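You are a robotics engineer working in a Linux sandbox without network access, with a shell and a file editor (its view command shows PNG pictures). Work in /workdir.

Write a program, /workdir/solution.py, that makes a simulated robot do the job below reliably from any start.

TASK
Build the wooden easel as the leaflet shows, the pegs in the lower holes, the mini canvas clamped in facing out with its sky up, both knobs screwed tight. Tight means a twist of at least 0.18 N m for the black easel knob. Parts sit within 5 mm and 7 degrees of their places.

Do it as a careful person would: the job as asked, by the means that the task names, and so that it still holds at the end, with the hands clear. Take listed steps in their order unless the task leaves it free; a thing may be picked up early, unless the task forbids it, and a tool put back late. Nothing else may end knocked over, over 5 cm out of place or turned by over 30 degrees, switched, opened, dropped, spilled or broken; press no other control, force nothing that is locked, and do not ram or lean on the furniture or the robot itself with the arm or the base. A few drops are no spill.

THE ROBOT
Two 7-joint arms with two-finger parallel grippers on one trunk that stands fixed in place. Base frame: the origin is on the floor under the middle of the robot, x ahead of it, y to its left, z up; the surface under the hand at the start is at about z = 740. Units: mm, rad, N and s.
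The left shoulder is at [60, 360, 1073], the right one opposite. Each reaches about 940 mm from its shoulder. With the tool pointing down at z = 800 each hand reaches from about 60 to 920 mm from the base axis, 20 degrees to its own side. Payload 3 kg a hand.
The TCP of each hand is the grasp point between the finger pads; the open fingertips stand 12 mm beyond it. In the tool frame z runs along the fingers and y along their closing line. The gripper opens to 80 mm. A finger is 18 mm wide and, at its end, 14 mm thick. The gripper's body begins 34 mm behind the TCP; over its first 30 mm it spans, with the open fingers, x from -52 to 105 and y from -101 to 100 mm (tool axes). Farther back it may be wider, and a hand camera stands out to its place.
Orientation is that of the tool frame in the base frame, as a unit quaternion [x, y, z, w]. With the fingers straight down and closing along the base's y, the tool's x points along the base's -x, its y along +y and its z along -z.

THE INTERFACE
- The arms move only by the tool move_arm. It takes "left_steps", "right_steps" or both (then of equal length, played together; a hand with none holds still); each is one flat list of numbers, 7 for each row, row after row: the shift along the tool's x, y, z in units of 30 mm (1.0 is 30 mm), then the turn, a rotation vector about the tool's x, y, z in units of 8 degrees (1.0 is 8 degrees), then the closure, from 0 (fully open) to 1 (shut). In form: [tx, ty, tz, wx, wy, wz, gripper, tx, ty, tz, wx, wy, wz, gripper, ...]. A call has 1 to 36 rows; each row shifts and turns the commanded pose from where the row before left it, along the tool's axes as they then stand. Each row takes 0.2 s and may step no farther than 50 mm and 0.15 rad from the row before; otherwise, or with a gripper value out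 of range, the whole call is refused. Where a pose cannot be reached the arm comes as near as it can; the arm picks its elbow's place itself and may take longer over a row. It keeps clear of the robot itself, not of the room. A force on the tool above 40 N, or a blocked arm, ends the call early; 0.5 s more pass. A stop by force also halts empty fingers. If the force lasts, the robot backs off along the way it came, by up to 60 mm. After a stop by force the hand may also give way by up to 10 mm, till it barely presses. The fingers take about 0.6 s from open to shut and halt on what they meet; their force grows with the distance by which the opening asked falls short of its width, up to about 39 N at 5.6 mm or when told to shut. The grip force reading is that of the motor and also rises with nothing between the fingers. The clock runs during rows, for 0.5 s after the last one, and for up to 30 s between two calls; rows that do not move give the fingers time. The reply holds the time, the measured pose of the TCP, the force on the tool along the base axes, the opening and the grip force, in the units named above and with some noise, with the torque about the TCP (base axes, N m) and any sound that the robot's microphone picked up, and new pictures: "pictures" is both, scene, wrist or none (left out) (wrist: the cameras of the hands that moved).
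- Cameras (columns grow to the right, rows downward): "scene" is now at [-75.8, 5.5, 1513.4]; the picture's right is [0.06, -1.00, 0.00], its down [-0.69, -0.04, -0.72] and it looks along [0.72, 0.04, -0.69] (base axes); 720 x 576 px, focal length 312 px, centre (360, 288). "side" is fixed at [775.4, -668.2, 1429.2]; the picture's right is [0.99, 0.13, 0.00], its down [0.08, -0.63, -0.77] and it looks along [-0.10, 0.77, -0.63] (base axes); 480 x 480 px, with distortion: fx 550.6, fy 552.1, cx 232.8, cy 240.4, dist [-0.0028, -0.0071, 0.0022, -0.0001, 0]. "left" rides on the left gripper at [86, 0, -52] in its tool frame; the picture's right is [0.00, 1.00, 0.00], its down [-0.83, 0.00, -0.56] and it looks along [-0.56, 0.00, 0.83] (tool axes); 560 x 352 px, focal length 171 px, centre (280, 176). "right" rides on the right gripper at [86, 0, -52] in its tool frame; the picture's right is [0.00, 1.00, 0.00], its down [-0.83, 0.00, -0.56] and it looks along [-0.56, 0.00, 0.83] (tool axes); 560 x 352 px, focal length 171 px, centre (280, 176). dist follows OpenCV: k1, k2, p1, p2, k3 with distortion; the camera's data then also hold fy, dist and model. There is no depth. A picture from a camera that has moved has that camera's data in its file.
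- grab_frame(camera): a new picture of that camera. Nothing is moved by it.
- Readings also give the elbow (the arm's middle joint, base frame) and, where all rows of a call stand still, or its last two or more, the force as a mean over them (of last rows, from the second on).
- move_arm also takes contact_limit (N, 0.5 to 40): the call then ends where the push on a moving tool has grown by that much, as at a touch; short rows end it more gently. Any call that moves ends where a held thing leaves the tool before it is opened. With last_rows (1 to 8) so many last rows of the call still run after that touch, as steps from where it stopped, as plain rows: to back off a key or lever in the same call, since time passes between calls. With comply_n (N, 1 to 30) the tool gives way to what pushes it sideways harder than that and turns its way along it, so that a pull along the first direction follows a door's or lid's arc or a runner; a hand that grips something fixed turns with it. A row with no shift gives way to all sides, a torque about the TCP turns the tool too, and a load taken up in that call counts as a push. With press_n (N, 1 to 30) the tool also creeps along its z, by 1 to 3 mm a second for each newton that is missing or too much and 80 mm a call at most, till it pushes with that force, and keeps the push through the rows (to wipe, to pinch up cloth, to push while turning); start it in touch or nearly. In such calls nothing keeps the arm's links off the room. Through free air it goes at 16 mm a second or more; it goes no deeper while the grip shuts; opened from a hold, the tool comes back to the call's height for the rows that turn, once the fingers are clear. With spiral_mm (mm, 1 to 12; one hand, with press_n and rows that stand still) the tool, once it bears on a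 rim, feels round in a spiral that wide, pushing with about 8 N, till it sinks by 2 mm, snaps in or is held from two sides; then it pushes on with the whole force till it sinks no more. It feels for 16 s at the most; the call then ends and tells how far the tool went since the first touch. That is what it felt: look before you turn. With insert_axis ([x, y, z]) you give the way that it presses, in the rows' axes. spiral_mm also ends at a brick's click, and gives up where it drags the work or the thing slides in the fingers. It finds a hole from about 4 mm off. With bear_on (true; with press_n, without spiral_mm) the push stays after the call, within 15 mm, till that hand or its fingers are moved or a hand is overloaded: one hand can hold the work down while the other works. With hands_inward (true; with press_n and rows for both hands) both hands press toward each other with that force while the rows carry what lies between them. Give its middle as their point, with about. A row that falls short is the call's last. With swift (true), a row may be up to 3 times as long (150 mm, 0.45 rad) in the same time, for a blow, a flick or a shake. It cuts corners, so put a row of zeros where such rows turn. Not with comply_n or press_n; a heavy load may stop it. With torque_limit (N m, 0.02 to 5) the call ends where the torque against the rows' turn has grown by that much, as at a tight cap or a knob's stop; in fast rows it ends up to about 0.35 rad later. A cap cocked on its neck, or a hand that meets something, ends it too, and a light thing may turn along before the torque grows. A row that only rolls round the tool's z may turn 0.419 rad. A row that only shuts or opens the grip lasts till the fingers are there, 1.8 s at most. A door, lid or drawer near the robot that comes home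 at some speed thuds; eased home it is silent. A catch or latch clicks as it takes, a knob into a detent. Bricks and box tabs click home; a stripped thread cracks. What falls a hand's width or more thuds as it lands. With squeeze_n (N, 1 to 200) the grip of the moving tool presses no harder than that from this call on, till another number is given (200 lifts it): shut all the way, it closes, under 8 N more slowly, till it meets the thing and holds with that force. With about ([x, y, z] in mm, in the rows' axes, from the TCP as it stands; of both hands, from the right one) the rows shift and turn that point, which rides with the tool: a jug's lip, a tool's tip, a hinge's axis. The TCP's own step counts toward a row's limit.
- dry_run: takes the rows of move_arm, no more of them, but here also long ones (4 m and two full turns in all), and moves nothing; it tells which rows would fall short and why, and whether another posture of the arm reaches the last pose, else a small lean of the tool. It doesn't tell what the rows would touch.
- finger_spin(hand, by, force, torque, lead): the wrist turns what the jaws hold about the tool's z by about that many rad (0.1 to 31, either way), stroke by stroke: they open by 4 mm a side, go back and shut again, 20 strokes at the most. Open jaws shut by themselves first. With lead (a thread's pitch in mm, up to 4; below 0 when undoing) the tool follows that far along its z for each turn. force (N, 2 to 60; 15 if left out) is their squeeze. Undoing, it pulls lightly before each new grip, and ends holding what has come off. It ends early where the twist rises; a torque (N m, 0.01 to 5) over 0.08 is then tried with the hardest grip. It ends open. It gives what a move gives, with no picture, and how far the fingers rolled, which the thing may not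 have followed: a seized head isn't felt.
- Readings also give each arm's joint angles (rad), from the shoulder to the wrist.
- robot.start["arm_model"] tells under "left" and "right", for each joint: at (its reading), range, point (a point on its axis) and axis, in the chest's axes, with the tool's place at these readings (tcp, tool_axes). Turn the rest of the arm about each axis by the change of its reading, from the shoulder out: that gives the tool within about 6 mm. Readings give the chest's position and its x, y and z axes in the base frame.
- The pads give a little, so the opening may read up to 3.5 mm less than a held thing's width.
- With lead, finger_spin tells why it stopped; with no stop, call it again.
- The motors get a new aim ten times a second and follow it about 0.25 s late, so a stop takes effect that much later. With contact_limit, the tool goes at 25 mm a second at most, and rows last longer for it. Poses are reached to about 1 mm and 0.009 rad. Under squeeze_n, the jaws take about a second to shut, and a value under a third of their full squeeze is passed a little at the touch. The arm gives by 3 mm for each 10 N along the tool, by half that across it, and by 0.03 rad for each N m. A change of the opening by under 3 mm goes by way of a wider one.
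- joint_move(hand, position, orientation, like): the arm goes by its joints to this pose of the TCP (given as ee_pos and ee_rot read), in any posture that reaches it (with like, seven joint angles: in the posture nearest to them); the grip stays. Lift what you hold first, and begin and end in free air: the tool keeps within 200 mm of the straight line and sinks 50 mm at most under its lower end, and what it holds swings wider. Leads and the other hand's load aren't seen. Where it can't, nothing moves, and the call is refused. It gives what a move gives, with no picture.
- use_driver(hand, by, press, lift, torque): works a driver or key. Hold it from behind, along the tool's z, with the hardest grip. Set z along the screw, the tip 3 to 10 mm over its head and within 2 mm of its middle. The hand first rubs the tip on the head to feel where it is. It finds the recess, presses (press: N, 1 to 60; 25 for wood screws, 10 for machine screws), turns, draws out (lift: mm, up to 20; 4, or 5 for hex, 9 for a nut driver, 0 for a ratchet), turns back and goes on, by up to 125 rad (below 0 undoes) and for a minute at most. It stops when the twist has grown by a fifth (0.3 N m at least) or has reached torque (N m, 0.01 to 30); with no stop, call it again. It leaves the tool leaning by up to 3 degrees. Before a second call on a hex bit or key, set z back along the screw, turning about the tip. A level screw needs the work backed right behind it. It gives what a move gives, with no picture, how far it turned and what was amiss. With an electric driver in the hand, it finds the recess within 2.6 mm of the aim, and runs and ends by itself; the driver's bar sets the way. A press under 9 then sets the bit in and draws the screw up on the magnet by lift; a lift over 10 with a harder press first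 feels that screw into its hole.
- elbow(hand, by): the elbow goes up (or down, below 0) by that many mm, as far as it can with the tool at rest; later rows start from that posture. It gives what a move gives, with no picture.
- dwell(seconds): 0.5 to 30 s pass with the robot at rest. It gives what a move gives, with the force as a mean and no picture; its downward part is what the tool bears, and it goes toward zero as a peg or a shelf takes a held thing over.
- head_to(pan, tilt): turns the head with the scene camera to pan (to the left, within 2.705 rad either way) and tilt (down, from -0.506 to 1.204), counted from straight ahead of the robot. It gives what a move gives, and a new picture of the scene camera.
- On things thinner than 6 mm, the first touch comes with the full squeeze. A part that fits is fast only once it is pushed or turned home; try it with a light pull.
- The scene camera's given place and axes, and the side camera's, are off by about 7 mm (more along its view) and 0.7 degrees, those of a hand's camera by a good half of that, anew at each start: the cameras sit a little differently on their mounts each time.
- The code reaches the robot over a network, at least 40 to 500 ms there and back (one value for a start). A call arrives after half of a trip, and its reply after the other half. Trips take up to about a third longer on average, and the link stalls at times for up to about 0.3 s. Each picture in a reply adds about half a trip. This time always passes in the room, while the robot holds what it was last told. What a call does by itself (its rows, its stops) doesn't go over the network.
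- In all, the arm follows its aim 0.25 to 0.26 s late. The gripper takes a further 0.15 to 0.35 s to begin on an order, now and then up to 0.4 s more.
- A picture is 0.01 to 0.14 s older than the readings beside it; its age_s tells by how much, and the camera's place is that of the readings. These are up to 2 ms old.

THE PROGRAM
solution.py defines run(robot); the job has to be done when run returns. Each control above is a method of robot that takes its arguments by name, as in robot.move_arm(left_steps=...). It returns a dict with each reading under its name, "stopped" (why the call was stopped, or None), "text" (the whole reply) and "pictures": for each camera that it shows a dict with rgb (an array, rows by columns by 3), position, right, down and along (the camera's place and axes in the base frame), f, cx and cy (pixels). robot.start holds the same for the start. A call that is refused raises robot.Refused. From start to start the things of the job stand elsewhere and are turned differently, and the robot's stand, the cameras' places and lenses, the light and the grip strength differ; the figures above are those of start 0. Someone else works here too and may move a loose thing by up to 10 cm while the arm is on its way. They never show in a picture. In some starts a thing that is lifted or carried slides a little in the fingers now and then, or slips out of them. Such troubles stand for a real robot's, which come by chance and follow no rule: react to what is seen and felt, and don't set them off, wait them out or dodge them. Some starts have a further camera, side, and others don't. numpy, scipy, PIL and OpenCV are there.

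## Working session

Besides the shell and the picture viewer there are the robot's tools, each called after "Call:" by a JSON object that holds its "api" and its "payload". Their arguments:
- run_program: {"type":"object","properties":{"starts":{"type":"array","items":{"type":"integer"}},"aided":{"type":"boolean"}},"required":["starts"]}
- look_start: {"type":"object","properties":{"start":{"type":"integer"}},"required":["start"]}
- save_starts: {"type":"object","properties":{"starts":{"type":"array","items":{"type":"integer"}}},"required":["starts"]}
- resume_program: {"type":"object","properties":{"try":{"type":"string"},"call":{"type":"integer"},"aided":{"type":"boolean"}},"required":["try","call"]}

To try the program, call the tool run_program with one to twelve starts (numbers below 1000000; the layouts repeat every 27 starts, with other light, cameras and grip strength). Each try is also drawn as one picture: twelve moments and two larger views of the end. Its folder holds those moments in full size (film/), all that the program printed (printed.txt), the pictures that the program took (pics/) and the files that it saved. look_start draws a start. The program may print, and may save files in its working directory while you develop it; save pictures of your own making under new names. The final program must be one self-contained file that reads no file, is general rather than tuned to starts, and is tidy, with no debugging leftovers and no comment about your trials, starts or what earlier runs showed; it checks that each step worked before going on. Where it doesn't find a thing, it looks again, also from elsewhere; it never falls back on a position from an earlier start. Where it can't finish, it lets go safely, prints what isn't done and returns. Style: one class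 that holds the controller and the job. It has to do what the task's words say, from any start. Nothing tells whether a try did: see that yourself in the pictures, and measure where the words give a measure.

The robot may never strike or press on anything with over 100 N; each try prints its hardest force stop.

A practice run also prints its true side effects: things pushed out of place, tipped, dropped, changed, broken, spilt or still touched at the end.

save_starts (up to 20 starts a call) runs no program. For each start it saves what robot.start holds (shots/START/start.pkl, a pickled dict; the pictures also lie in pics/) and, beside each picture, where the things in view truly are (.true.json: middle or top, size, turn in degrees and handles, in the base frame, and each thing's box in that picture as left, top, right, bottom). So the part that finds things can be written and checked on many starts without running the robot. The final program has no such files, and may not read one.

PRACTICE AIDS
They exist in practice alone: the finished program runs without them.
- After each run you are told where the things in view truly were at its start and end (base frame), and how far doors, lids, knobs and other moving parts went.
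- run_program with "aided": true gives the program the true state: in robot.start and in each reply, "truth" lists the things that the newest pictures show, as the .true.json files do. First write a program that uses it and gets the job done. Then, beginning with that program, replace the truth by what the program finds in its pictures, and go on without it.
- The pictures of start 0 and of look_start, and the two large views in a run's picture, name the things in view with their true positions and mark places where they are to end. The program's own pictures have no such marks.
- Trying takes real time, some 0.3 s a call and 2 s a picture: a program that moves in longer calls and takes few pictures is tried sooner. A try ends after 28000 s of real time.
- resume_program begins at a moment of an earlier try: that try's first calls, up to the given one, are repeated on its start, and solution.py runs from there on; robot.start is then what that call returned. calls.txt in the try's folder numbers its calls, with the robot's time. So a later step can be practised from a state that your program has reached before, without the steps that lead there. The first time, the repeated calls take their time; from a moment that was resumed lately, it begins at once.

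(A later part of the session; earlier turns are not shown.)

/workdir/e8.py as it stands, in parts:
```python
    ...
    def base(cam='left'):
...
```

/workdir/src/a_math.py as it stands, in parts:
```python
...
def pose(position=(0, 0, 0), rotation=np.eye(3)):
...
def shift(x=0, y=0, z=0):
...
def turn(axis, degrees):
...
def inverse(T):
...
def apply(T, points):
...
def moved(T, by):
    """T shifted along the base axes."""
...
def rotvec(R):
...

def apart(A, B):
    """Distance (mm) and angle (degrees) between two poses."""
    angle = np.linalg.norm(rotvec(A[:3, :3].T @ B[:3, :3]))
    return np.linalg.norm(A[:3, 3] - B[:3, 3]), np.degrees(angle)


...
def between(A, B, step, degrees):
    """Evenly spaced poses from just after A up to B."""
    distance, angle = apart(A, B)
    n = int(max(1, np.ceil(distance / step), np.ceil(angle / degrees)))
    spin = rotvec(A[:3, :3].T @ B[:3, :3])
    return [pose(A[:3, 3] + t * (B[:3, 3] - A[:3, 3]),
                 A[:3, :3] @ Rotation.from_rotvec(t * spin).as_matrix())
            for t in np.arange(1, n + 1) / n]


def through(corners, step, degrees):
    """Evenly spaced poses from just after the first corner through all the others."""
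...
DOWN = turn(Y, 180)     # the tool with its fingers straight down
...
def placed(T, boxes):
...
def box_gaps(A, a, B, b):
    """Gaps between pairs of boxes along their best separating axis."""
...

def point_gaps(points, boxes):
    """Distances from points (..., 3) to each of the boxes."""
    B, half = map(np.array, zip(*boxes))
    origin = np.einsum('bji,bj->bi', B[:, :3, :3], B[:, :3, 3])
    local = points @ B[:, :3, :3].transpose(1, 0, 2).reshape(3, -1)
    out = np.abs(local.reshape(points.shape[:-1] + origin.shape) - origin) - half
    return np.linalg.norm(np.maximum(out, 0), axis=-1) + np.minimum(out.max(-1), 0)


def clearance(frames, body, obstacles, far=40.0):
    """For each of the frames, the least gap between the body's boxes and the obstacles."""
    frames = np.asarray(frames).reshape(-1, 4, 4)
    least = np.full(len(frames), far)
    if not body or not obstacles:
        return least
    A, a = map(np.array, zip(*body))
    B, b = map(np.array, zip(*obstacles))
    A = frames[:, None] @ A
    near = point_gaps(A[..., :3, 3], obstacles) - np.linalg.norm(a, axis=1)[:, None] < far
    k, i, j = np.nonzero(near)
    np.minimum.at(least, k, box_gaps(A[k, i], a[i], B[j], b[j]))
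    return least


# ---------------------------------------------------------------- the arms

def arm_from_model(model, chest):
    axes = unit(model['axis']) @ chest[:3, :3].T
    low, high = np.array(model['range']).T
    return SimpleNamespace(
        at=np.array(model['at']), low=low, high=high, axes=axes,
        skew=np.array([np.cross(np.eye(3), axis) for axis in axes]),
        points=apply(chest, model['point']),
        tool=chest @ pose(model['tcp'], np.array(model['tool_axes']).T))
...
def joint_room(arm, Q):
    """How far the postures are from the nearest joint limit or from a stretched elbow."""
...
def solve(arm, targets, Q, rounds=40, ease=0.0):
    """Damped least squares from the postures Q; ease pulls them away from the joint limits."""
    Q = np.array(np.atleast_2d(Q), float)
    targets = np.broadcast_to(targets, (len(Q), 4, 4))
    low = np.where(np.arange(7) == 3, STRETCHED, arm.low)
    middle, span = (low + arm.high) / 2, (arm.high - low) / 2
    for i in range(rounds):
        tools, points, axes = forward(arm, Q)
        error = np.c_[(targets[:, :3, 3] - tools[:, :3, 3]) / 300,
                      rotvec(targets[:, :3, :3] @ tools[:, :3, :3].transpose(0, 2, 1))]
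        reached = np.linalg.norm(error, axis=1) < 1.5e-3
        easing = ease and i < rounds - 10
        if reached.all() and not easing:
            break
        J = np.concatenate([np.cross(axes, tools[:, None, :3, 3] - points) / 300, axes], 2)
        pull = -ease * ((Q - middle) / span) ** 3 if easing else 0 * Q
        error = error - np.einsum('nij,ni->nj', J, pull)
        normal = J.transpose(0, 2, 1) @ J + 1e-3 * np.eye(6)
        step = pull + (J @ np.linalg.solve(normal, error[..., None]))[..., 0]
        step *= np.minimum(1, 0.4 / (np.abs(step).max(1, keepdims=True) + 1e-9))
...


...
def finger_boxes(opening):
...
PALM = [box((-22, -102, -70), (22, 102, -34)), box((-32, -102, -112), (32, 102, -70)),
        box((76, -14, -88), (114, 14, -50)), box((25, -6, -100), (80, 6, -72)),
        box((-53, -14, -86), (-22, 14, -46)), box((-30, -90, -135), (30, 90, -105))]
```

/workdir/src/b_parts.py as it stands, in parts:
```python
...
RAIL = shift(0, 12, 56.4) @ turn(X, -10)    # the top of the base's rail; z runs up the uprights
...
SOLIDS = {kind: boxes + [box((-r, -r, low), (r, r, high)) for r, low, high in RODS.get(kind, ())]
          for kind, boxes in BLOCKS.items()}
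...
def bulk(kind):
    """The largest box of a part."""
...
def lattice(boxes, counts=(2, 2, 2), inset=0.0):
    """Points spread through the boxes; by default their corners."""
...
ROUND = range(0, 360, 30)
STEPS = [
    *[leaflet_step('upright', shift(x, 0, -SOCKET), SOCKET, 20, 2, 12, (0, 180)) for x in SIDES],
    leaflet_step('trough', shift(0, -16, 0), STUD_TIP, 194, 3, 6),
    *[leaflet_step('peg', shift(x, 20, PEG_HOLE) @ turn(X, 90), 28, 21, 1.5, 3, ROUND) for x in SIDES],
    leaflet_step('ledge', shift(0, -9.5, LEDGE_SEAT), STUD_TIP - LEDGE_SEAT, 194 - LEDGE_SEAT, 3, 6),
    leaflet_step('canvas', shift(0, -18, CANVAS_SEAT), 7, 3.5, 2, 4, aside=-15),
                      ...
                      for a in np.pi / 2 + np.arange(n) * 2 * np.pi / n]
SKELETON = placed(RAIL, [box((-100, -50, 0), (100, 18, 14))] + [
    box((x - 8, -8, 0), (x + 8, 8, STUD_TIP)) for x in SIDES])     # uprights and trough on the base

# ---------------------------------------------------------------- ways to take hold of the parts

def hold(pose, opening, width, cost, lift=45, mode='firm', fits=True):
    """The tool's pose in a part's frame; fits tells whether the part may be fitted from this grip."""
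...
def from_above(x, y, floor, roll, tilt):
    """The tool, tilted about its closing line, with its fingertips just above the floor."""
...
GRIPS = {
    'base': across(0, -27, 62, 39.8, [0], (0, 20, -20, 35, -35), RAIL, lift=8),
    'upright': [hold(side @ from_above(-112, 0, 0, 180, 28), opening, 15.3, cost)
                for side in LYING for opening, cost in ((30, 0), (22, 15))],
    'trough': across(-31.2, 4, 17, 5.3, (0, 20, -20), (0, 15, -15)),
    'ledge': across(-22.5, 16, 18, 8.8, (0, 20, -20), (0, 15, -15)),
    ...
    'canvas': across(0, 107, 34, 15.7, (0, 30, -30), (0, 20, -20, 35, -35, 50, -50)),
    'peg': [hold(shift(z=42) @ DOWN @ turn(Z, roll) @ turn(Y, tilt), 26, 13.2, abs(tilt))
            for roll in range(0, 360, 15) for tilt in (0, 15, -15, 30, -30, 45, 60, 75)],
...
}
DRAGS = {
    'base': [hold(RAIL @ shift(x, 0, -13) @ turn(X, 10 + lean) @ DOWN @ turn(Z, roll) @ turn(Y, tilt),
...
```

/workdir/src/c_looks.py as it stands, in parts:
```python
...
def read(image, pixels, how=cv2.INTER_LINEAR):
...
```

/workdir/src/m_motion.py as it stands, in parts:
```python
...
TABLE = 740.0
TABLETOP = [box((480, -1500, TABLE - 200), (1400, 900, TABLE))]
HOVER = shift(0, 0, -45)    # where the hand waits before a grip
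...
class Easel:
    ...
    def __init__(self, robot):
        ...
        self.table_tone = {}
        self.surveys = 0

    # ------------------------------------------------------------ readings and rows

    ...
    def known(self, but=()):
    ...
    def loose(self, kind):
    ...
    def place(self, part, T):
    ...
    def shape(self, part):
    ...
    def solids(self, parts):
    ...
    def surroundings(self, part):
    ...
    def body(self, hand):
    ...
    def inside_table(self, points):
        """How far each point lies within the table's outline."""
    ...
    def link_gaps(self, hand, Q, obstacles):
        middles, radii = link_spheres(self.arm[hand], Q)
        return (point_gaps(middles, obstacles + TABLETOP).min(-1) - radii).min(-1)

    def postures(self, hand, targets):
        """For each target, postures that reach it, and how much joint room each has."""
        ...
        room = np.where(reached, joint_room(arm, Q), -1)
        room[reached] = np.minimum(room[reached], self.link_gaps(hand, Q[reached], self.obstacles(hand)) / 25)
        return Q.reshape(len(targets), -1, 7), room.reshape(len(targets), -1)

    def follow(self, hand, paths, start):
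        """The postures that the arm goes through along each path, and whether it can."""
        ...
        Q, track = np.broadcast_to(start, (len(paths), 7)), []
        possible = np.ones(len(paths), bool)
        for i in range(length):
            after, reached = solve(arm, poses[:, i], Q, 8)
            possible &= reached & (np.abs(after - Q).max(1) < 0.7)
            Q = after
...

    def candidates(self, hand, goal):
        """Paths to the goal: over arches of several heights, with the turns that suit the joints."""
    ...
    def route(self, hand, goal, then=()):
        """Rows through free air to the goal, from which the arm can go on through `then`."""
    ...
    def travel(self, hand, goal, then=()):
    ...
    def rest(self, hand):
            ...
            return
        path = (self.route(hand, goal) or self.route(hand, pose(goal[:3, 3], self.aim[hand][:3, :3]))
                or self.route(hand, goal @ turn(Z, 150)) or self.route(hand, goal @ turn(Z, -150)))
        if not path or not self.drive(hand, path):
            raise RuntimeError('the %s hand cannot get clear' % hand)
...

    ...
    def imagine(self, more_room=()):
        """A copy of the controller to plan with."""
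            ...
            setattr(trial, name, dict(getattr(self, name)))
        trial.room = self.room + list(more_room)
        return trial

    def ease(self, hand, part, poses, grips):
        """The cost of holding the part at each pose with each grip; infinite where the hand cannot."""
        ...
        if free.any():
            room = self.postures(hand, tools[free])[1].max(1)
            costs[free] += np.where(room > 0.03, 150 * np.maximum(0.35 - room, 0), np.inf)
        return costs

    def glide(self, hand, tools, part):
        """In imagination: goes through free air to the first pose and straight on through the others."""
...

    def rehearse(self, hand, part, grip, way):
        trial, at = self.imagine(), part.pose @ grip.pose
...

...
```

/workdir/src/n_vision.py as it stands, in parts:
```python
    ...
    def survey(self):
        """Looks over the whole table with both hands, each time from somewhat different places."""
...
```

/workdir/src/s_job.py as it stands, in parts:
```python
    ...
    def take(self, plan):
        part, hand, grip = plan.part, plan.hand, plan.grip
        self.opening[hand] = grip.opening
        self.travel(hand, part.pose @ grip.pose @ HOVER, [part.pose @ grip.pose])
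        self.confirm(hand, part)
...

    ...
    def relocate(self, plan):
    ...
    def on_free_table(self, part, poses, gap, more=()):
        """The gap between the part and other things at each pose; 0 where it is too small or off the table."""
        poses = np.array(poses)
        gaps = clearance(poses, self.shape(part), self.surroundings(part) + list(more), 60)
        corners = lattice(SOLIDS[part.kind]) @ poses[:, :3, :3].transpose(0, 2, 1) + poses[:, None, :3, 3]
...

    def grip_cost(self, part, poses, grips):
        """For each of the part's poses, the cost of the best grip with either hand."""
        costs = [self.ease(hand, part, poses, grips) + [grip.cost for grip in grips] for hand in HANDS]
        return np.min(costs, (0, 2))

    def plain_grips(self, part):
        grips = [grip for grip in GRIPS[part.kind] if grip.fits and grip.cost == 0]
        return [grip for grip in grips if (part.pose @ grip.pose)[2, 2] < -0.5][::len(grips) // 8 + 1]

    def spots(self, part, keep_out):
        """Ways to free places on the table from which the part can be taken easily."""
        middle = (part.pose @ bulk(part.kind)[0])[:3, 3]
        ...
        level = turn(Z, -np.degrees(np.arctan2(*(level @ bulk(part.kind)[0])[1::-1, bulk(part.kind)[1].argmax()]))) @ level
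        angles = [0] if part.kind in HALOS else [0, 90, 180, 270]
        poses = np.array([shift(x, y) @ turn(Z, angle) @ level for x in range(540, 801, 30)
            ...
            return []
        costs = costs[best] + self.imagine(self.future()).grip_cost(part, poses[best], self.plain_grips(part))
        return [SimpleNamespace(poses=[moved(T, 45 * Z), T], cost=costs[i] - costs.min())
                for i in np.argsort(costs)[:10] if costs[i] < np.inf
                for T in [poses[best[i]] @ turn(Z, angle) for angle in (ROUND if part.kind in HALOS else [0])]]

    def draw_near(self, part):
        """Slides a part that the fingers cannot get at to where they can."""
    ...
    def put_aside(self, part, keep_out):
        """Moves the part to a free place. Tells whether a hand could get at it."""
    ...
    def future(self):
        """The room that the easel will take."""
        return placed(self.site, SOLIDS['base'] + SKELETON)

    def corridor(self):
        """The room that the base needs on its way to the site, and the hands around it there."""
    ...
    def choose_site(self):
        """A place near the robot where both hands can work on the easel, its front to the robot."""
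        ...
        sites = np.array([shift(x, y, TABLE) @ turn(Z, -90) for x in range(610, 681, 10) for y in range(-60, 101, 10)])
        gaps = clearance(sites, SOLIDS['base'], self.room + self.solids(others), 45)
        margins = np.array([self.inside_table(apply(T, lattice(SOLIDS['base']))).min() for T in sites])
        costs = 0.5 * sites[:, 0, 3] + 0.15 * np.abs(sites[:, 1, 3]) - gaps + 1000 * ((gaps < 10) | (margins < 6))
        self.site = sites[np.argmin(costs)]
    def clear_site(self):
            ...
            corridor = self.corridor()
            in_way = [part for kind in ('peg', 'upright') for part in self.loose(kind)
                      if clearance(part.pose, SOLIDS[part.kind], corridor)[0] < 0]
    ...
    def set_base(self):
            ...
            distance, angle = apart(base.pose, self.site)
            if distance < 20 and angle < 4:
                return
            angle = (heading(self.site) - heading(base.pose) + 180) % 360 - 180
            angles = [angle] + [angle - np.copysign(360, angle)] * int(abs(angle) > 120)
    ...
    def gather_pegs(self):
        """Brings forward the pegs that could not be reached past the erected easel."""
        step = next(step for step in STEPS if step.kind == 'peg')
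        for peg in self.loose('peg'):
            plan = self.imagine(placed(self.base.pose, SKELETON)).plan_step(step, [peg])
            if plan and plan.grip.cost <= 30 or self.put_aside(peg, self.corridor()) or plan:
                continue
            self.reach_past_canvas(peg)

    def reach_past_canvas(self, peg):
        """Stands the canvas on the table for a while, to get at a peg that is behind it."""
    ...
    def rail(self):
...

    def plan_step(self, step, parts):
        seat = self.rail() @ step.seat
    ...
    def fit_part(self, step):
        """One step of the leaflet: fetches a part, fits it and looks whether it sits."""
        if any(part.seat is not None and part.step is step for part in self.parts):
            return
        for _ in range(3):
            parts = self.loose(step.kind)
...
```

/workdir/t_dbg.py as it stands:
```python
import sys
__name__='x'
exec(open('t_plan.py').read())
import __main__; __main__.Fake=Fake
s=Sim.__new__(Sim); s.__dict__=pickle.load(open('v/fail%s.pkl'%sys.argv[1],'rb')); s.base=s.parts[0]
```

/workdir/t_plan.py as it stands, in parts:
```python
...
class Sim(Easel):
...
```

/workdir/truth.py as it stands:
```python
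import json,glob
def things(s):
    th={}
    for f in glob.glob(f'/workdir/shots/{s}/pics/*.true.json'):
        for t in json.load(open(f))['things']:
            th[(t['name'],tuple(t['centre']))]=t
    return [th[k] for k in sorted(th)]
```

```bash
cd /workdir && python - <<'EOF'
p='/workdir/src/a_math.py'; s=open(p).read()
a=s.index("def point_gaps"); b=s.index("# ---------------------------------------------------------------- the arms")
s=s[:a]+'''def point_gaps(points, boxes):
    """Distances from points (..., 3) to each of the boxes."""
    B, half = map(np.array, zip(*boxes))
    origin = np.einsum('bji,bj->bi', B[:, :3, :3], B[:, :3, 3])
    x, y, z = (np.abs(points @ B[:, :3, i].T - origin[:, i]) - half[:, i] for i in range(3))
    outside = np.sqrt(np.maximum(x, 0) ** 2 + np.maximum(y, 0) ** 2 + np.maximum(z, 0) ** 2)
    return outside + np.minimum(np.maximum(np.maximum(x, y), z), 0)


def within(boxes, points, reach):
    """Those of the boxes that may come within reach of the points."""
    B, half = map(np.array, zip(*boxes))
    extent = (np.abs(B[:, :3, :3]) @ half[..., None])[..., 0] + reach
    points = points.reshape(-1, 3)
    near = ((B[:, :3, 3] + extent > points.min(0)) & (B[:, :3, 3] - extent < points.max(0))).all(1)
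    return list(itertools.compress(boxes, near))


def clearance(frames, body, obstacles, far=40.0):
    """For each of the frames, the least gap between the body's boxes and the obstacles."""
    frames = np.asarray(frames).reshape(-1, 4, 4)
    least = np.full(len(frames), float(far))
    A, a = map(np.array, zip(*body))
    A, radii = frames[:, None] @ A, np.linalg.norm(a, axis=1)
    obstacles = obstacles and within(obstacles, A[..., :3, 3], radii.max() + far)
    if obstacles:
        B, b = map(np.array, zip(*obstacles))
        k, i, j = np.nonzero(point_gaps(A[..., :3, 3], obstacles) - radii[:, None] < far)
        np.minimum.at(least, k, box_gaps(A[k, i], a[i], B[j], b[j]))
    return least


'''+s[b:]
s=s.replace('''def apart(A, B):
    """Distance (mm) and angle (degrees) between two poses."""
    angle = np.linalg.norm(rotvec(A[:3, :3].T @ B[:3, :3]))
''','''def turn_error(R):
    """Rotation vectors of many turns at once, for turns that are not near a half turn."""
    axes = (R - R.transpose(0, 2, 1))[:, (2, 0, 1), (1, 2, 0)]
    sines = np.linalg.norm(axes, axis=1) + 1e-12
    return axes * (np.arctan2(sines, np.einsum('nii->n', R) - 1) / sines)[:, None]


def apart(A, B):
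    """Distance (mm) and angle (degrees) between two poses."""
    angle = 2 * np.arcsin(min(1, np.linalg.norm(A[:3, :3] - B[:3, :3]) / 8 ** 0.5))
''')
s=s.replace("rotvec(targets[:, :3, :3] @ tools","turn_error(targets[:, :3, :3] @ tools")
s=s.replace('''    spin = rotvec(A[:3, :3].T @ B[:3, :3])
    return [pose(A[:3, 3] + t * (B[:3, 3] - A[:3, 3]),
                 A[:3, :3] @ Rotation.from_rotvec(t * spin).as_matrix())
            for t in np.arange(1, n + 1) / n]
''','''    shares = np.arange(1, n + 1)[:, None] / n
    turns = Rotation.from_rotvec(shares * rotvec(A[:3, :3].T @ B[:3, :3])).as_matrix()
    return list(map(pose, A[:3, 3] + shares * (B[:3, 3] - A[:3, 3]), A[:3, :3] @ turns))
''')
open(p,'w').write(s)

p='/workdir/src/b_parts.py'; s=open(p).read()
a=s.index("    'peg': [hold("); b=s.index("}\nDRAGS")
s=s[:a]+'''    'peg': [hold(shift(z=42) @ DOWN @ turn(Y, tilt), 26, 13.2, abs(tilt))
            for tilt in (0, 15, -15, 30, -30, 45, 60, 75)],
    'knob': [hold(shift(z=16) @ DOWN, 40, 26.5, 0)],
'''+s[b:]
s=s.replace("28, 21, 1.5, 3, ROUND)","28, 21, 1.5, 3, (0, 180))")
s=s.replace("DRAGS = {","SPINS = {'peg': range(0, 360, 15), 'knob': ROUND}    # turns about z that change nothing\nDRAGS = {")
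open(p,'w').write(s)

p='/workdir/src/m_motion.py'; s=open(p).read()
s=s.replace("return (point_gaps(middles, obstacles + TABLETOP).min(-1) - radii).min(-1)","return (point_gaps(middles, within(obstacles, middles, 140) + TABLETOP).min(-1) - radii).min(-1)")
s=s.replace('''        room[reached] = np.minimum(room[reached], self.link_gaps(hand, Q[reached], self.obstacles(hand)) / 25)
''','''        if reached.any():
            room[reached] = np.minimum(room[reached], self.link_gaps(hand, Q[reached], self.obstacles(hand)) / 25)
''')
a=s.index("    def rehearse(")
s=s[:a]+'''    def rehearse(self, plan):
        trial, hand, grip = self.imagine(), plan.hand, plan.grip
        at = plan.part.pose @ plan.spin @ grip.pose
        trial.opening[hand] = trial.width[hand] = grip.opening
        if not trial.glide(hand, [at @ HOVER, at, moved(at, grip.lift * Z)], plan.part):
            return False
        trial.held[hand], trial.in_tool[hand], trial.width[hand] = plan.part, inverse(grip.pose), grip.width
        return trial.glide(hand, [T @ grip.pose for T in plan.way.poses], plan.part)

    def choose(self, part, grips, ways):
        """The best hand, grip and way; a way lists the part's poses from free air to its place."""
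        spins = [turn(Z, angle) for angle in SPINS.get(part.kind, [0])]
        plans = []
        for hand in HANDS if grips and ways else ():
            taking = self.ease(hand, part, part.pose @ spins, grips) + [grip.cost for grip in grips]
            best = [i for i in np.argsort(taking.min(0))[:10] if taking[:, i].min() < np.inf]
            if best:
                placing = self.ease(hand, part, [way.poses[-1] for way in ways], [grips[i] for i in best])
                plans += [SimpleNamespace(part=part, hand=hand, grip=grips[i], way=way, spin=spins[k],
                                          cost=taking[k, i] + cost + way.cost)
                          for way, costs in zip(ways, placing) for i, cost in zip(best, costs)
                          for k in np.nonzero(taking[:, i] + cost < np.inf)[0]]
        plans.sort(key=lambda plan: plan.cost)
        return next(filter(self.rehearse, plans[:8] + plans[8::len(plans) // 20 + 1]), None)
'''
open(p,'w').write(s)

p='/workdir/src/s_job.py'; s=open(p).read()
s=s.replace('''        self.opening[hand] = grip.opening
        self.travel(hand, part.pose @''','''        self.opening[hand], part.pose = grip.opening, part.pose @ plan.spin
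        self.travel(hand, part.pose @''')
s=s.replace('''        costs = [self.ease(hand, part, poses, grips) + [grip.cost for grip in grips] for hand in HANDS]
        return np.min(costs, (0, 2))

    def plain_grips(self, part):
        grips = [grip for grip in GRIPS[part.kind] if grip.fits and grip.cost == 0]
        return [grip for grip in grips if (part.pose @ grip.pose)[2, 2] < -0.5][::len(grips) // 8 + 1]
''','''        grips = [grip for grip in GRIPS[part.kind] if grip.fits and grip.cost == 0]
        costs = [self.ease(hand, part, np.array(poses) @ turn(Z, angle), grips)
                 for hand in HANDS for angle in SPINS.get(part.kind, [0])[::4]]
        return np.min(costs, (0, 2))
''').replace("def grip_cost(self, part, poses, grips):","def grip_cost(self, part, poses):").replace(", self.plain_grips(part))",")")
s=s.replace("the cost of the best grip with either hand","the cost of the best plain grip with either hand")
s=s.replace("[0] if part.kind in HALOS else [0, 90","[0] if part.kind in SPINS else [0, 90").replace("(ROUND if part.kind in HALOS else [0])","SPINS.get(part.kind, [0])[::3]")
open(p,'w').write(s)
EOF
cat > /tmp/d1.py <<'EOF'
exec(open('t_dbg.py').read())
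step=STEPS[3]; p=s.loose('peg')[0]; seat=s.rail()@step.seat
G=GRIPS['peg']
print(s.ease('right',p,[seat@turn(Z,a) for a in(0,180)],G))
h='right'; g=G[0]
for a in(0,180):
    T=[seat@shift(0,0,44)@turn(Z,a)@g.pose,seat@turn(Z,a)@g.pose]; print(T[0][:3]); Q,r=s.postures(h,T); print(r)
    t=s.imagine(); t.opening[h]=t.width[h]=26; at=p.pose@turn(Z,180)@g.pose; print(t.glide(h,[at@HOVER,at,moved(at,45*Z)],p),t.joints[h])
    t.held[h],t.in_tool[h],t.width[h]=p,inverse(g.pose),13
    paths=list(t.candidates(h,T[0])); poses,track,poss=t.follow(h,paths,t.joints[h]); print(poss*1)
    _,on,go=t.follow(h,[through(T,30,7)]*len(paths),track[:,-1]); print(go*1)
    for k in np.nonzero(poss&go)[0][:6]:
        print(k,clearance(poses[k],t.body(h),t.obstacles(h)).min(),clearance(poses[k],t.body(h),TABLETOP).min(),t.link_gaps(h,track[k],t.obstacles(h)).min(),t.link_gaps(h,on[k],t.obstacles(h)))
EOF
export OMP_NUM_THREADS=1 OPENBLAS_NUM_THREADS=1; python /tmp/d1.py 0 | cut -c1-150
```

```text
[[inf inf inf inf inf inf inf inf]
 [inf inf inf inf inf inf inf inf]]
[[ -0.    0.2   1.  562.6]
 [  1.    0.    0.  -20. ]
 [ -0.    1.   -0.2 839.4]]
[[ 0.6  0.6 -1.   0.7  0.7 -1.  -1.  -1.  -1. ]
 [ 0.6  0.6 -1.   0.7  0.6 -1.  -1.  -1.  -1. ]]
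False [ 0.3  0.3 -0.2  2.4  0.2  0.5 -3.2]
[0 0 1 1 1 1 1 1 1 1 1 1 1 1 1 1 1 1 1 1]
[0 0 1 1 1 1 1 1 1 1 1 1 1 1 1 1 1 1 1 1]
2 3.9999999999999396 4.828275055838461 84.7522558352648 [74.4 60.5]
3 3.9999999999999396 4.828275055838461 84.75225583526475 [74.4 60.5]
4 3.9999999999999396 4.828275055838461 84.75225583526509 [74.4 60.5]
5 3.9999999999999396 4.828275055838461 84.75225583526509 [74.4 60.5]
6 3.9999999999999396 4.828275055838461 84.75225583526449 [74.4 60.5]
7 3.9999999999999396 4.828275055838461 84.75225583526503 [74.4 60.5]
[[  0.   -0.2   1.  562.6]
 [ -1.    0.    0.  -20. ]
 [ -0.   -1.   -0.2 839.4]]
[[-1.   0.6  0.6  0.   0.6  0.7 -1.   0.1 -1. ]
 [-1.   0.5  0.5  0.   0.6  0.6 -1.   0.  -1. ]]
False [ 0.3  0.3 -0.2  2.4  0.2  0.5 -3.2]
[0 0 0 0 0 0 0 0 0 0 1 0 1 1 1 1 1 1 1 0 0 0 1 1 1 1 1 1 1 0]
[1 1 0 0 0 0 0 1 1 1 0 0 1 1 1 1 1 1 1 0 0 0 1 1 1 1 1 1 1 0]
12 3.9999999999999396 4.828275055838432 84.75225583526492 [74.4 60.5]
13 3.9999999999999396 4.828275055838432 84.75225583526486 [74.4 60.5]
14 3.9999999999999396 4.828275055838432 84.75225583526478 [74.4 60.5]
15 3.9999999999999396 4.828275055838432 84.75225583526478 [74.4 60.5]
16 3.9999999999999396 4.828275055838432 84.75225583526472 [74.4 60.5]
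17 3.9999999999999396 4.828275055838432 84.75225583526506 [74.4 60.5]
```

```bash
cd /workdir && sed -i 's/28, 21, 1.5, 3, (0, 180))/28, 21, 1.5, 3, (90, 270))/' src/b_parts.py; export OMP_NUM_THREADS=1 OPENBLAS_NUM_THREADS=1; (python t_plan.py 0 2 4 6 > v/p0.txt 2>&1 &  python t_plan.py 1 3 5 7 > v/p1.txt 2>&1; wait); cat v/p0.txt v/p1.txt | cut -c1-420
```

```text
0 FAIL the knob cannot be brought to its place @fit_part cpu 20 t 574 short 0 room 0.02 pegR0>570,-350,-90 uprL0>660,520,180 uprL0>690,580,0 basLs30>610,40,-89 uprL0 uprL0 troL0 pegR0 pegR0 ledL0 canR0 claL0 croL53 knoR0 knoR0>570,-350,-90 knoR0>570,-350,-90 knoR0>570,-350,-90
2 ok cpu 61 t 1262 short 0 room 0.16 pegR0>690,-260,0 pegR15>750,-380,-45 uprL0>660,550,180 uprLp0>590,-42,87 uprLp0>564,-27,87 uprLp0>594,-27,87 uprLp0>564,-27,87 uprLp0>594,-27,87 basL20>726,-26,-89 uprLp0>594,2,87 uprLp0>594,32,87 uprLp0>594,62,87 uprLp0>594,92,87 uprLp0>594,122,87 uprLp0>568,137,87 uprLp0>598,137,87 uprLp0>568,137,87 basR0>668,-38,-89 uprLp0>538,137,87 uprLp0>538,107,87 uprLp0>538,137,87 uprLp0>5
4 ok cpu 18 t 568 short 1 room 0.00 uprLp0>560,34,91 uprL0>660,489,180 uprL0>660,580,180 basR20>610,0,-89 pegR45>690,-230,89 uprL0 uprL0 troL0 pegR0 pegR0 ledL0 canR38 claL0 croLp35>817,253,88 croL0 knoR0 knoR0
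6 FAIL the left hand cannot get clear @fit_part>rest cpu 13 t 236 short 0 room 0.01 pegR0>690,-230,0 uprL0>660,490,-180 uprL0>660,580,180 basL0>610,0,-90 uprL0 uprL0 troL0
1 ok cpu 14 t 547 short 0 room 0.06 uprL0>660,489,-180 uprL0>660,580,-180 basL35>610,0,-90 canR0>690,-440,0 pegR15>630,-230,0 canR0>806,-298,-76 uprL0 uprL0 troL0 pegR0 pegR0 ledL0 canR0 claL0 croL0 knoR0 knoR0
3 FAIL the upright cannot be brought to its place @fit_part cpu 10 t 222 short 6 room 0.00 uprL0>660,580,180 uprLp0>630,25,89 uprL0>750,460,-180 basL0>609,0,-90 uprL0 uprLp0>735,485,-180 uprLp0>735,515,-180 uprLp0>720,541,-180
5 ok cpu 26 t 555 short 1 room 0.00 pegL0>570,-230,0 pegR0>570,-320,0 uprL0>660,490,-180 uprL0>660,580,180 basL0>610,0,-90 uprL0 uprL0 troL0 pegL0 pegR0 ledL0 canR0 claL0 croLp20>831,386,-89 croL0 knoR0 knoR0
7 ok cpu 19 t 613 short 0 room 0.26 uprL0>660,490,-180 uprLp0>591,-42,92 uprL0>660,580,-180 basL0>609,-20,-89 canR0>540,-290,-90 pegR45>690,-380,45 canR0>761,-271,-74 uprL0 uprL0 troL0 pegR0 pegR0 ledL0 canR0 claL0 croLp35>816,282,-100 croL0 knoR0 knoR0
```

```bash
cd /workdir && cat >> t_dbg.py <<'EOF'
def why(h,p,g,poses,spin=0):
    t=s.imagine(); t.opening[h]=t.width[h]=g.opening; at=p.pose@turn(Z,spin)@g.pose
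    ok=t.glide(h,[at@HOVER,at,moved(at,g.lift*Z)],p); print('take',ok,t.joints[h],s.ease(h,p,[p.pose@turn(Z,spin),poses[-1]],[g]).ravel())
    if not ok: return
    t.held[h],t.in_tool[h],t.width[h]=p,inverse(g.pose),g.width; T=[P@g.pose for P in poses]; Q,r=t.postures(h,T[:1]); print(' ends',Q[0][r[0]>0].round(1).tolist()[:4],r.max())
    paths=list(t.candidates(h,T[0])); poses,track,poss=t.follow(h,paths,t.joints[h]); 
    _,on,go=t.follow(h,[through(T,30,7)]*len(paths),track[:,-1]); print(' ',poss*1+go*poss)
    print(' ',[(int(k),int(clearance(poses[k],t.body(h),t.obstacles(h)).min()),int(clearance(poses[k],t.body(h),TABLETOP).min()),int(t.link_gaps(h,np.r_[track[k],on[k]],t.obstacles(h)).min())) for k in np.nonzero(poss&go)[0][:9]])
EOF
cat > /tmp/d1.py <<'EOF'
exec(open('t_dbg.py').read())
if sys.argv[1]=='0':
    step=STEPS[-1]; p=s.loose('knob')[0]; seat=s.rail()@step.seat; print(seat[:3,3])
    for h in HANDS: print(s.postures(h,[seat@turn(Z,a)@GRIPS['knob'][0].pose for a in ROUND])[1].max(1))
    for a in(0,90,180,270): why('right',p,GRIPS['knob'][0],[seat@shift(z=28)@turn(Z,a),seat@turn(Z,a)],0)
else:
    step=STEPS[1]; p=s.loose('upright')[0]; seat=s.rail()@step.seat; print(p.pose)
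    for a in(0,180): why('left',p,GRIPS['upright'][0],[seat@shift(z=46)@turn(Z,a),seat@turn(Z,a)],0)
EOF
export OMP_NUM_THREADS=1 OPENBLAS_NUM_THREADS=1; python /tmp/d1.py 0 | cut -c1-250;python /tmp/d1.py 3 | cut -c1-250
```

```text
[ 659.9  100.  1011.1]
[1.  1.  1.  1.  1.  0.8 0.4 0.2 0.6 1.  1.  1. ]
[-1. -1. -1. -1. -1. -1. -1. -1. -1. -1. -1. -1.]
take True [-0.3  0.4  0.3  2.3 -0.3  0.4  1.8] [ 0. inf]
 ends [] -1.0
  [0 0 0 0 0 0 0 0 0 0]
  []
take True [-0.3  0.4  0.3  2.3 -0.3  0.4  1.8] [ 0. inf]
 ends [] -1.0
  [0 0 0 0 0 0 0 0 0 0]
  []
take True [-0.3  0.4  0.3  2.3 -0.3  0.4  1.8] [ 0. inf]
 ends [] -1.0
  [0 0 0 0 0 0 0 0 0 0]
  []
take True [-0.3  0.4  0.3  2.3 -0.3  0.4  1.8] [ 0. inf]
 ends [] -1.0
  [0 0 0 0 0 0 0 0 0 0]
  []
[[ -0.  -0.   1. 605.]
 [ -0.  -1.   0. 542.]
 [  1.   0.   0. 748.]
 [  0.   0.   0.   1.]]
take False [-0.2 -0.5  0.1  2.6  0.   1.1 -0.2] [ 0. inf]
take False [-0.2 -0.5  0.1  2.6  0.   1.1 -0.2] [0. 0.]
```

```bash
cd /workdir && python - <<'EOF'
p='/workdir/src/b_parts.py'; s=open(p).read()
a=s.index("    'upright': [hold(side"); b=s.index("    'trough': across")
s=s[:a]+'''    'upright': [hold(side @ from_above(-112, 0, 0, roll, tilt), opening, 15.3, cost + 10 * (tilt != 28), fits=tilt == 28)
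                for side in LYING for opening, cost in ((30, 0), (22, 15))
                for roll, tilt in ((180, 28), (180, 0), (0, 0))],
'''+s[b:]
open(p,'w').write(s)

p='/workdir/src/m_motion.py'; s=open(p).read()
s=s.replace('''            room = self.postures(hand, tools[free])[1].max(1)
''','''            Q, room = self.postures(hand, tools[free])
            hovers = np.repeat(tools[free] @ HOVER, Q.shape[1], 0)
            Q, reached = solve(self.arm[hand], hovers, Q.reshape(-1, 7), 6)
            room = np.minimum(room, np.where(reached, joint_room(self.arm[hand], Q), -1).reshape(room.shape)).max(1)
''').replace("room > 0.03, 150","room > 0.05, 150")
s=s.replace("(np.abs(after - Q).max(1) < 0.7)","(np.abs(after - Q).max(1) < 0.7) & (joint_room(arm, after) > least)")
s=s.replace('''        possible = np.ones(len(paths), bool)
''','''        possible, least = np.ones(len(paths), bool), np.minimum(self.reserve, joint_room(arm, Q) - 0.01)
''')
s=s.replace('''        self.surveys = 0
''','''        self.surveys = 0
        self.reserve = 0.01     # how near a joint may come to its limit
''')
s=s.replace('''        trial.room = self.room + list(more_room)
''','''        trial.room, trial.reserve = self.room + list(more_room), 0.06
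''')
a=s.index("        path = (self.route(hand, goal) or"); b=s.index("        if not path or not self.drive")
s=s[:a]+'''        for back in (0, 70, 140, 210):
            start = self.aim[hand] @ shift(z=-back)
            goals = (goal, pose(goal[:3, 3], start[:3, :3]), goal @ turn(Z, 150), goal @ turn(Z, -150))
            trial, out = self.imagine(), through([self.aim[hand], start], 25, 5)
            trial.reserve = self.reserve
            if back and not trial.slide(hand, out):
                break
            path = next(filter(None, (trial.route(hand, T) for T in goals)), None)
            if path:
                path = out * bool(back) + path
                break
'''+s[b:]
a=s.index("    def glide("); b=s.index("    def rehearse(")
s=s[:a]+'''    def slide(self, hand, path, but=()):
        """In imagination: runs the hand through the poses. Tells whether it can, without touching."""
        track, possible = self.follow(hand, [path], self.joints[hand])[1:]
        body, obstacles = PALM + finger_boxes(self.width[hand]), self.obstacles(hand, but)
        gaps = clearance([self.aim[hand], *path], body, obstacles, 3)
        self.aim[hand], self.joints[hand] = path[-1], track[0, -1]
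        return possible[0] and gaps.min() > min(1, gaps[0] - 0.5)

    def glide(self, hand, tools, part):
        """In imagination: goes through free air to the first pose and straight on through the others."""
        path = self.route(hand, tools[0], tools[1:])
        return path and self.slide(hand, path + through(tools, 15, 5), [part])

'''+s[b:]
open(p,'w').write(s)

p='/workdir/src/s_job.py'; s=open(p).read()
a=s.index("    def spots("); b=s.index("    def draw_near(")
s=s[:a]+'''    def could_fit(self, part, T):
        """Whether the part could be taken from T to its next seats, with the easel at the site."""
        trial = self.imagine(placed(self.site, SKELETON) * (part.kind == 'peg'))
        future = self.future()
        others = [other for other in self.known([part, self.base])
                  if other.seat is not None or clearance(other.pose, SOLIDS[other.kind], future)[0] > 0]
        trial.base, twin = copy.copy(self.base), copy.copy(part)
        trial.parts, trial.base.pose, twin.pose = [trial.base, twin, *others], self.site, T
        steps = [step for step in STEPS if step.kind == part.kind and not self.is_done(step)]
        return all(trial.plan_step(step, [twin]) for step in steps[:1 if part.kind == 'knob' else 2])

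    def spots(self, part, keep_out):
        """Ways to free places on the table from which the part can be taken easily."""
        centre, half = bulk(part.kind)
        middle, length = (part.pose @ centre)[:3, 3], (part.pose @ centre)[:3, half.argmax()]
        level = turn(Z, -np.degrees(np.arctan2(length[1], length[0]))) @ pose(-middle) @ part.pose
        level = moved(level, (TABLE - apply(level, lattice(SOLIDS[part.kind]))[:, 2].min()) * Z)
        poses = np.array([shift(x, y) @ turn(Z, angle) @ level
                          for x in range(540, 801, 30) for y in range(-560, 661, 30)
                          for angle in ([0] if part.kind in SPINS else [0, 90, 180, 270])])
        gaps = self.on_free_table(part, poses, 20, keep_out)
        middles = (poses @ centre)[:, :3, 3]
        costs = (0.05 * np.linalg.norm(middles - middle, axis=1) - gaps
                 + 0.5 * np.maximum(60 - self.inside_table(middles), 0) + 0.1 * np.maximum(middles[:, 0] - 680, 0))
        best = np.array([i for i in np.argsort(costs) if gaps[i]][:100], int)
        if len(best):
            costs[best] += self.imagine(self.future()).grip_cost(part, poses[best])
        ways, tried = [], []
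        for i in best[np.argsort(costs[best])]:
            if len(tried) == 16 or len(ways) >= 4 * len(SPINS.get(part.kind, [0])[::3]) or costs[i] == np.inf:
                break
            if all(max(apart(poses[i], T)) > 35 + 4 * len(tried) for T in tried):
                tried.append(poses[i])
                if part.kind == 'canvas' or self.could_fit(part, poses[i]):
                    turned = [poses[i] @ turn(Z, angle) for angle in SPINS.get(part.kind, [0])[::3]]
                    ways += [SimpleNamespace(poses=[moved(T, 45 * Z), T], cost=costs[i]) for T in turned]
        return ways

'''+s[b:]
s=s.replace('''        gaps = clearance(sites, SOLIDS['base'], self.room + self.solids(others), 45)''','''        gaps = clearance(sites, SOLIDS['base'], self.room + self.solids(others), 25)''')
s=s.replace("0.15 * np.abs(sites[:, 1, 3]) - gaps","0.4 * np.abs(sites[:, 1, 3] + 10) - gaps")
s=s.replace('''            if distance < 20 and angle < 4:
                return
''','''            if distance < 12 and angle < 3:
                self.site = base.pose
                return
''')
s=s.replace('''        if any(part.seat is not None and part.step is step for part in self.parts):
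            return
''','''        if self.is_done(step):
            return
''')
s=s.replace('''    def plan_step(self''','''    def is_done(self, step):
        return any(part.seat is not None and part.step is step for part in self.parts)

    def plan_step(self''')
open(p,'w').write(s)
EOF
cat > allplan.sh <<'EOF'
export OMP_NUM_THREADS=1 OPENBLAS_NUM_THREADS=1
echo ${@:-$(seq 0 26)} | xargs -n1 -P2 timeout 200 python t_plan.py > v/p0.txt 2>&1; sort -n v/p0.txt | sed 's/ uprL0 uprL0 troL0 pegR0 pegR0 ledL0/ ../; s/ knoR0 knoR0/ ../' | cut -c1-330
EOF
sh allplan.sh
```

```text
Still running in the background as job /tmp/bash_jobs.1000/736b55b161db (pid 4512).
```

```bash
cd /workdir; ls /tmp/bash_jobs.1000/736b55b161db; sort -n v/p0.txt | sed 's/ uprL0 uprL0 troL0 pegR0 pegR0 ledL0/ ../; s/ knoR0 knoR0/ ../' | cut -c1-330; ps aux | grep t_plan | head -5 | cut -c1-150
```

```text
pid
rc
stderr
stdout
waiter
0 ok cpu 48 t 581 short 0 room 0.16 pegR0>570,-350,-90 uprL0>660,520,180 uprL0>660,579,180 basLs30>610,20,-89 pegR0>690,-170,0 .. canR0 claL0 croL53 ..>570,250,180 knoL0
1 ok cpu 49 t 548 short 0 room 0.18 uprL0>660,489,-180 uprL0>660,580,-180 basL35>610,-10,-90 canR0>690,-440,0 pegR15>630,-230,0 canR0>806,-298,-76 .. canR0 claL0 croL0 ..
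2 ok cpu 68 t 1042 short 0 room 0.23 pegR15>690,-350,-90 uprL0>660,550,180 uprLp0>590,-42,87 uprLp0>564,-27,87 uprLp0>594,-27,87 uprLp0>564,-27,87 uprLp0>594,-27,87 uprLp0>564,-27,87 basL0>693,-28,-89 uprLp0>564,2,87 uprLp0>564,32,87 uprLp0>564,62,87 uprLp0>564,92,87 uprLp0>564,122,87 uprLp0>538,137,87 uprLp0>568,137,87 uprLp0>5
3 ok cpu 28 t 542 short 0 room 0.11 uprL0>660,580,180 uprLp0>630,25,89 uprL0>780,519,0 basL0>609,-10,-90 uprL0 uprL0 troL0 pegL0 pegR0 ledL0 canR0 claL0 croLp20>840,306,91 croL0 ..
4 ok cpu 47 t 595 short 0 room 0.19 uprL25>660,490,180 uprL0>660,580,180 basR20>610,-10,-89 pegR0>690,-230,0 pegR45>780,-380,135 .. canR38 claL0 croLp35>817,253,88 croL0 ..
5 ok cpu 53 t 556 short 0 room 0.04 pegL0>570,-230,0 pegR0>570,-320,0 uprL0>660,490,-180 uprL0>660,579,180 basL0>610,-10,-90 uprL0 uprL0 troL0 pegL0 pegR0 ledL0 canR0 claL0 croLp20>831,386,-89 croL0 ..
6 ok cpu 47 t 542 short 0 room 0.07 pegR0>690,-230,0 uprL0>660,490,-180 uprL0>660,580,180 basL0>610,-10,-90 pegR0>690,-290,0 .. canR0 claL0 croL20 ..
7 ok cpu 42 t 590 short 0 room 0.17 uprL0>660,489,-180 uprL10>660,580,-180 basL0>609,-10,-89 canR0>540,-290,-90 pegR45>690,-380,45 canR0>761,-271,-74 .. canR0 claL0 croLp35>816,282,-100 croL0 ..
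8 ok cpu 53 t 595 short 0 room 0.09 uprL0>660,490,-180 uprL0>660,580,-180 basL0>610,-10,-90 canR0>780,-20,-90 pegR15>690,-230,0 canR0>771,-315,-111 pegR15>540,-350,45 .. canR0 claL0 croL38 ..
9 FAIL the base cannot be brought near @set_base cpu 94 t 175 short 0 room 0.44 uprL0>660,550,180 uprLp0>614,64,91 uprLp0>629,90,91 uprLp0>629,120,91 uprLp0>599,120,91 uprLp0>629,120,91 uprLp0>599,120,91 uprLp0>629,120,91
10 ok cpu 24 t 494 short 0 room 0.15 uprL0>660,489,-180 uprL0>660,580,180 basR0>610,-10,-90 .. canR0 claL0 croL20 ..
11 ok cpu 40 t 525 short 0 room 0.07 uprL15>660,520,-180 uprL0>660,580,-180 basL0>610,0,-90 pegR15>660,-290,135 .. canR0 claL0 croLp20>831,343,-78 croL0 ..
12 ok cpu 24 t 486 short 0 room 0.14 uprL10>660,520,-180 uprL0>660,580,180 basR20>610,-10,-90 .. canR0 claL0 croLp35>838,240,-124 croL0 ..
13 ok cpu 34 t 521 short 0 room 0.01 uprL0>660,519,-180 uprL0>660,579,180 basR0>609,-10,-90 pegR15>690,-290,0 .. canR0 claL0 croL18 ..
14 ok cpu 44 t 553 short 0 room 0.16 uprL0>660,459,-180 uprL0>660,550,180 basLs30>610,-10,-90 canR0>660,-440,0 pegR30>690,-230,-90 canR0>783,-240,-82 .. canR0 claL0 croL38 ..
15 ok cpu 37 t 531 short 0 room 0.19 pegR0>570,-320,0 uprL0>660,490,-180 uprL0>660,580,-180 basRs30>610,-10,-90 .. canR0 claL0 croLp35>832,348,-96 croL0 ..
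16 ok cpu 38 t 552 short 0 room 0.04 uprL0>660,489,180 uprLp0>586,31,92 uprL0>660,580,-180 basR0>610,-10,-90 pegR15>540,-350,89 .. canR0 claL0 croLp35>822,402,-115 croL0 ..
17 FAIL no hand gets at the upright @set_base>clear_site>draw_near cpu 29 t 203 short 0 room 0.08 pegR0>720,-290,0 uprL10>720,610,0 uprLp0>615,194,92 uprLp0>589,209,92 uprLp0>589,239,92 uprLp0>589,269,92 uprLp0>589,299,92 uprLp0>589,269,92 basL0>697,71,-89
18 ok cpu 40 t 531 short 0 room 0.15 pegR0>720,-350,0 uprL0>660,489,-180 uprL10>660,580,180 basR0>610,-10,-90 .. canR20 claL0 croLp20>830,389,89 croL0 ..
19 ok cpu 21 t 508 short 0 room 0.15 uprL0>660,490,-180 uprL0>660,579,180 basR0>610,-10,-90 uprL0 uprL0 troL0 pegL0 pegR0 ledL0 canR0 claL0 croLp20>843,372,68 croL0 ..
20 ok cpu 39 t 571 short 0 room 0.10 pegR0>690,-380,0 uprL0>660,490,-180 uprL0>660,580,180 basL20>610,-10,-90 pegR15>540,-230,0 uprL0 uprL0 troL0 pegR0 pegL0 ledL0 canR0 claL0 croLp20>835,283,-89 croL0 ..
21 FAIL no hand gets at the upright @fit_part>draw_near cpu 11 t 129 short 0 room 0.32 uprL0>660,550,-180 uprR0>719,-320,90 basR20>610,0,-89 uprL0
22 ok cpu 86 t 613 short 0 room 0.22 pegL0>570,-230,0 uprL0>660,550,-180 uprL0>660,610,180 basL20>610,10,-90 pegL60>600,220,135 uprL0 uprL0 troL0 pegL0 pegL0 ledL0 canR0 claL0 croLp50>832,358,-65 croL0 ..>570,-230,0 knoL0
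23 ok cpu 21 t 512 short 0 room 0.09 uprL0>660,490,180 uprL0>660,580,-180 basR20>610,-10,-90 .. canR0 claL0 croLp35>834,294,69 croL0 ..
24 ok cpu 21 t 486 short 0 room 0.04 uprL0>660,459,180 uprL0>660,550,180 basL20>610,-10,-89 .. canR0 claL0 croL0 ..
25 ok cpu 23 t 499 short 0 room 0.10 uprL0>660,520,180 uprL0>660,580,180 basR20>610,-10,-89 .. canR38 claL0 croL0 ..
26 FAIL no hand gets at the upright @set_base>clear_site>draw_near cpu 77 t 598 short 0 room 0.17 pegL0>660,490,0 uprL0>690,580,-180 pegR45>630,-230,135 uprLp0>627,40,89 uprLp0>627,70,89 uprLp0>601,85,89 uprLp0>571,85,89 uprLp0>601,85,89 basL20>712,0,-89 uprLp0>571,85,89 uprLp0>541,85,89 uprLp0>571,85,89 uprLp0>541,85,89 uprLp0>
agent     4604  0.0  0.0   4320  2604 ?        S    23:58   0:00 grep t_plan
```

```bash
cd /workdir && python - <<'EOF'
p='/workdir/src/b_parts.py'; s=open(p).read()
a=s.index("SKELETON = "); b=s.index("# ---------------------------------------------------------------- ways to take")
s=s[:a]+'''

def built(count):
    """The boxes, in the base's frame, of the parts that so many steps put on it."""
    return [solid for step in STEPS[:count] for solid in placed(RAIL @ step.seat, SOLIDS[step.kind])]


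'''+s[b:]
open(p,'w').write(s)
p='/workdir/src/s_job.py'; s=open(p).read()
a=s.index("    def could_fit("); b=s.index("    def spots(")
s=s[:a]+'''    def later_plans(self, part, T):
        """Plans that take the part from T to each of its open seats, when the easel has got that far."""
        future = self.future()
        others = [other for other in self.known([part, self.base])
                  if other.seat is None and clearance(other.pose, SOLIDS[other.kind], future)[0] > 0]
        base, twin = copy.copy(self.base), copy.copy(part)
        base.pose, twin.pose = self.site, T
        for count, step in enumerate(STEPS):
            if step.kind == part.kind and not self.is_done(step):
                trial = self.imagine(placed(self.site, built(count)))
                trial.base, trial.parts = base, [base, twin, *others]
                yield trial.plan_step(step, [twin])

'''+s[b:]
s=s.replace("self.could_fit(part, poses[i])","all(self.later_plans(part, poses[i]))")
s=s.replace("SOLIDS['base'] + SKELETON)","SOLIDS['base'] + built(3))")
a=s.index("        step = next(step for step in STEPS if step.kind == 'peg')"); b=s.index("    def reach_past_canvas")
s=s[:a]+'''        for peg in self.loose('peg'):
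            costs = [plan.grip.cost if plan else np.inf for plan in self.later_plans(peg, peg.pose)]
            if max(costs) > 30 and not self.put_aside(peg, self.corridor()) and max(costs) == np.inf:
                self.reach_past_canvas(peg)

'''+s[b:]
s=s.replace("for kind in ('peg', 'upright') for part in self.loose(kind)","for kind in ('upright', 'peg') for part in self.loose(kind)")
s=s.replace("self.surroundings(part) + list(more), 60)","self.surroundings(part) + list(more), 60 if part.kind == 'peg' else 32)")
open(p,'w').write(s)
EOF
cat > /tmp/d1.py <<'EOF'
exec(open('t_dbg.py').read())
L=int(sys.argv[1]); s=Sim(L); s.survey(); s.choose_site(); print(s.site[:3,3])
U=s.loose('upright'); lp=s.later_plans
def spy(p,T):
    r=[bool(x) for x in lp(p,T)]; print('  ',(T@bulk('upright')[0])[:2,3],T[:2,2],r); return r
s.later_plans=spy
for u in U:
    w=s.spots(u,s.corridor()); print([round(x.cost) for x in w]); pl=s.choose(u,GRIPS['upright'],w); print(bool(pl))
    if pl: s.relocate(pl); print(s.log)
EOF
export OMP_NUM_THREADS=1 OPENBLAS_NUM_THREADS=1; python /tmp/d1.py 9 | cut -c1-250;python /tmp/d1.py 17 | cut -c1-250
```

```text
[610. -10. 740.]
   [660. 550.] [ 1. -0.] [True, True]
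   [690. 550.] [-1.  0.] [True, True]
   [750. 550.] [-1.  0.] [True, True]
   [780. 520.] [-0. -1.] [True, True]
[-5, -4, 3, 5]
True
['uprL0>660,550,180']
[]
False
[650.  40. 740.]
   [690. 580.] [1. 0.] [True, True]
   [720. 610.] [-1. -0.] [True, True]
   [780. 610.] [-1. -0.] [True, True]
[-9, -5, 1]
False
   [690. 580.] [ 1. -0.] [True, True]
   [720. 610.] [-1.  0.] [True, True]
   [780. 610.] [-1.  0.] [True, True]
[-7, -4, 3]
True
['uprL10>690,580,180']
```

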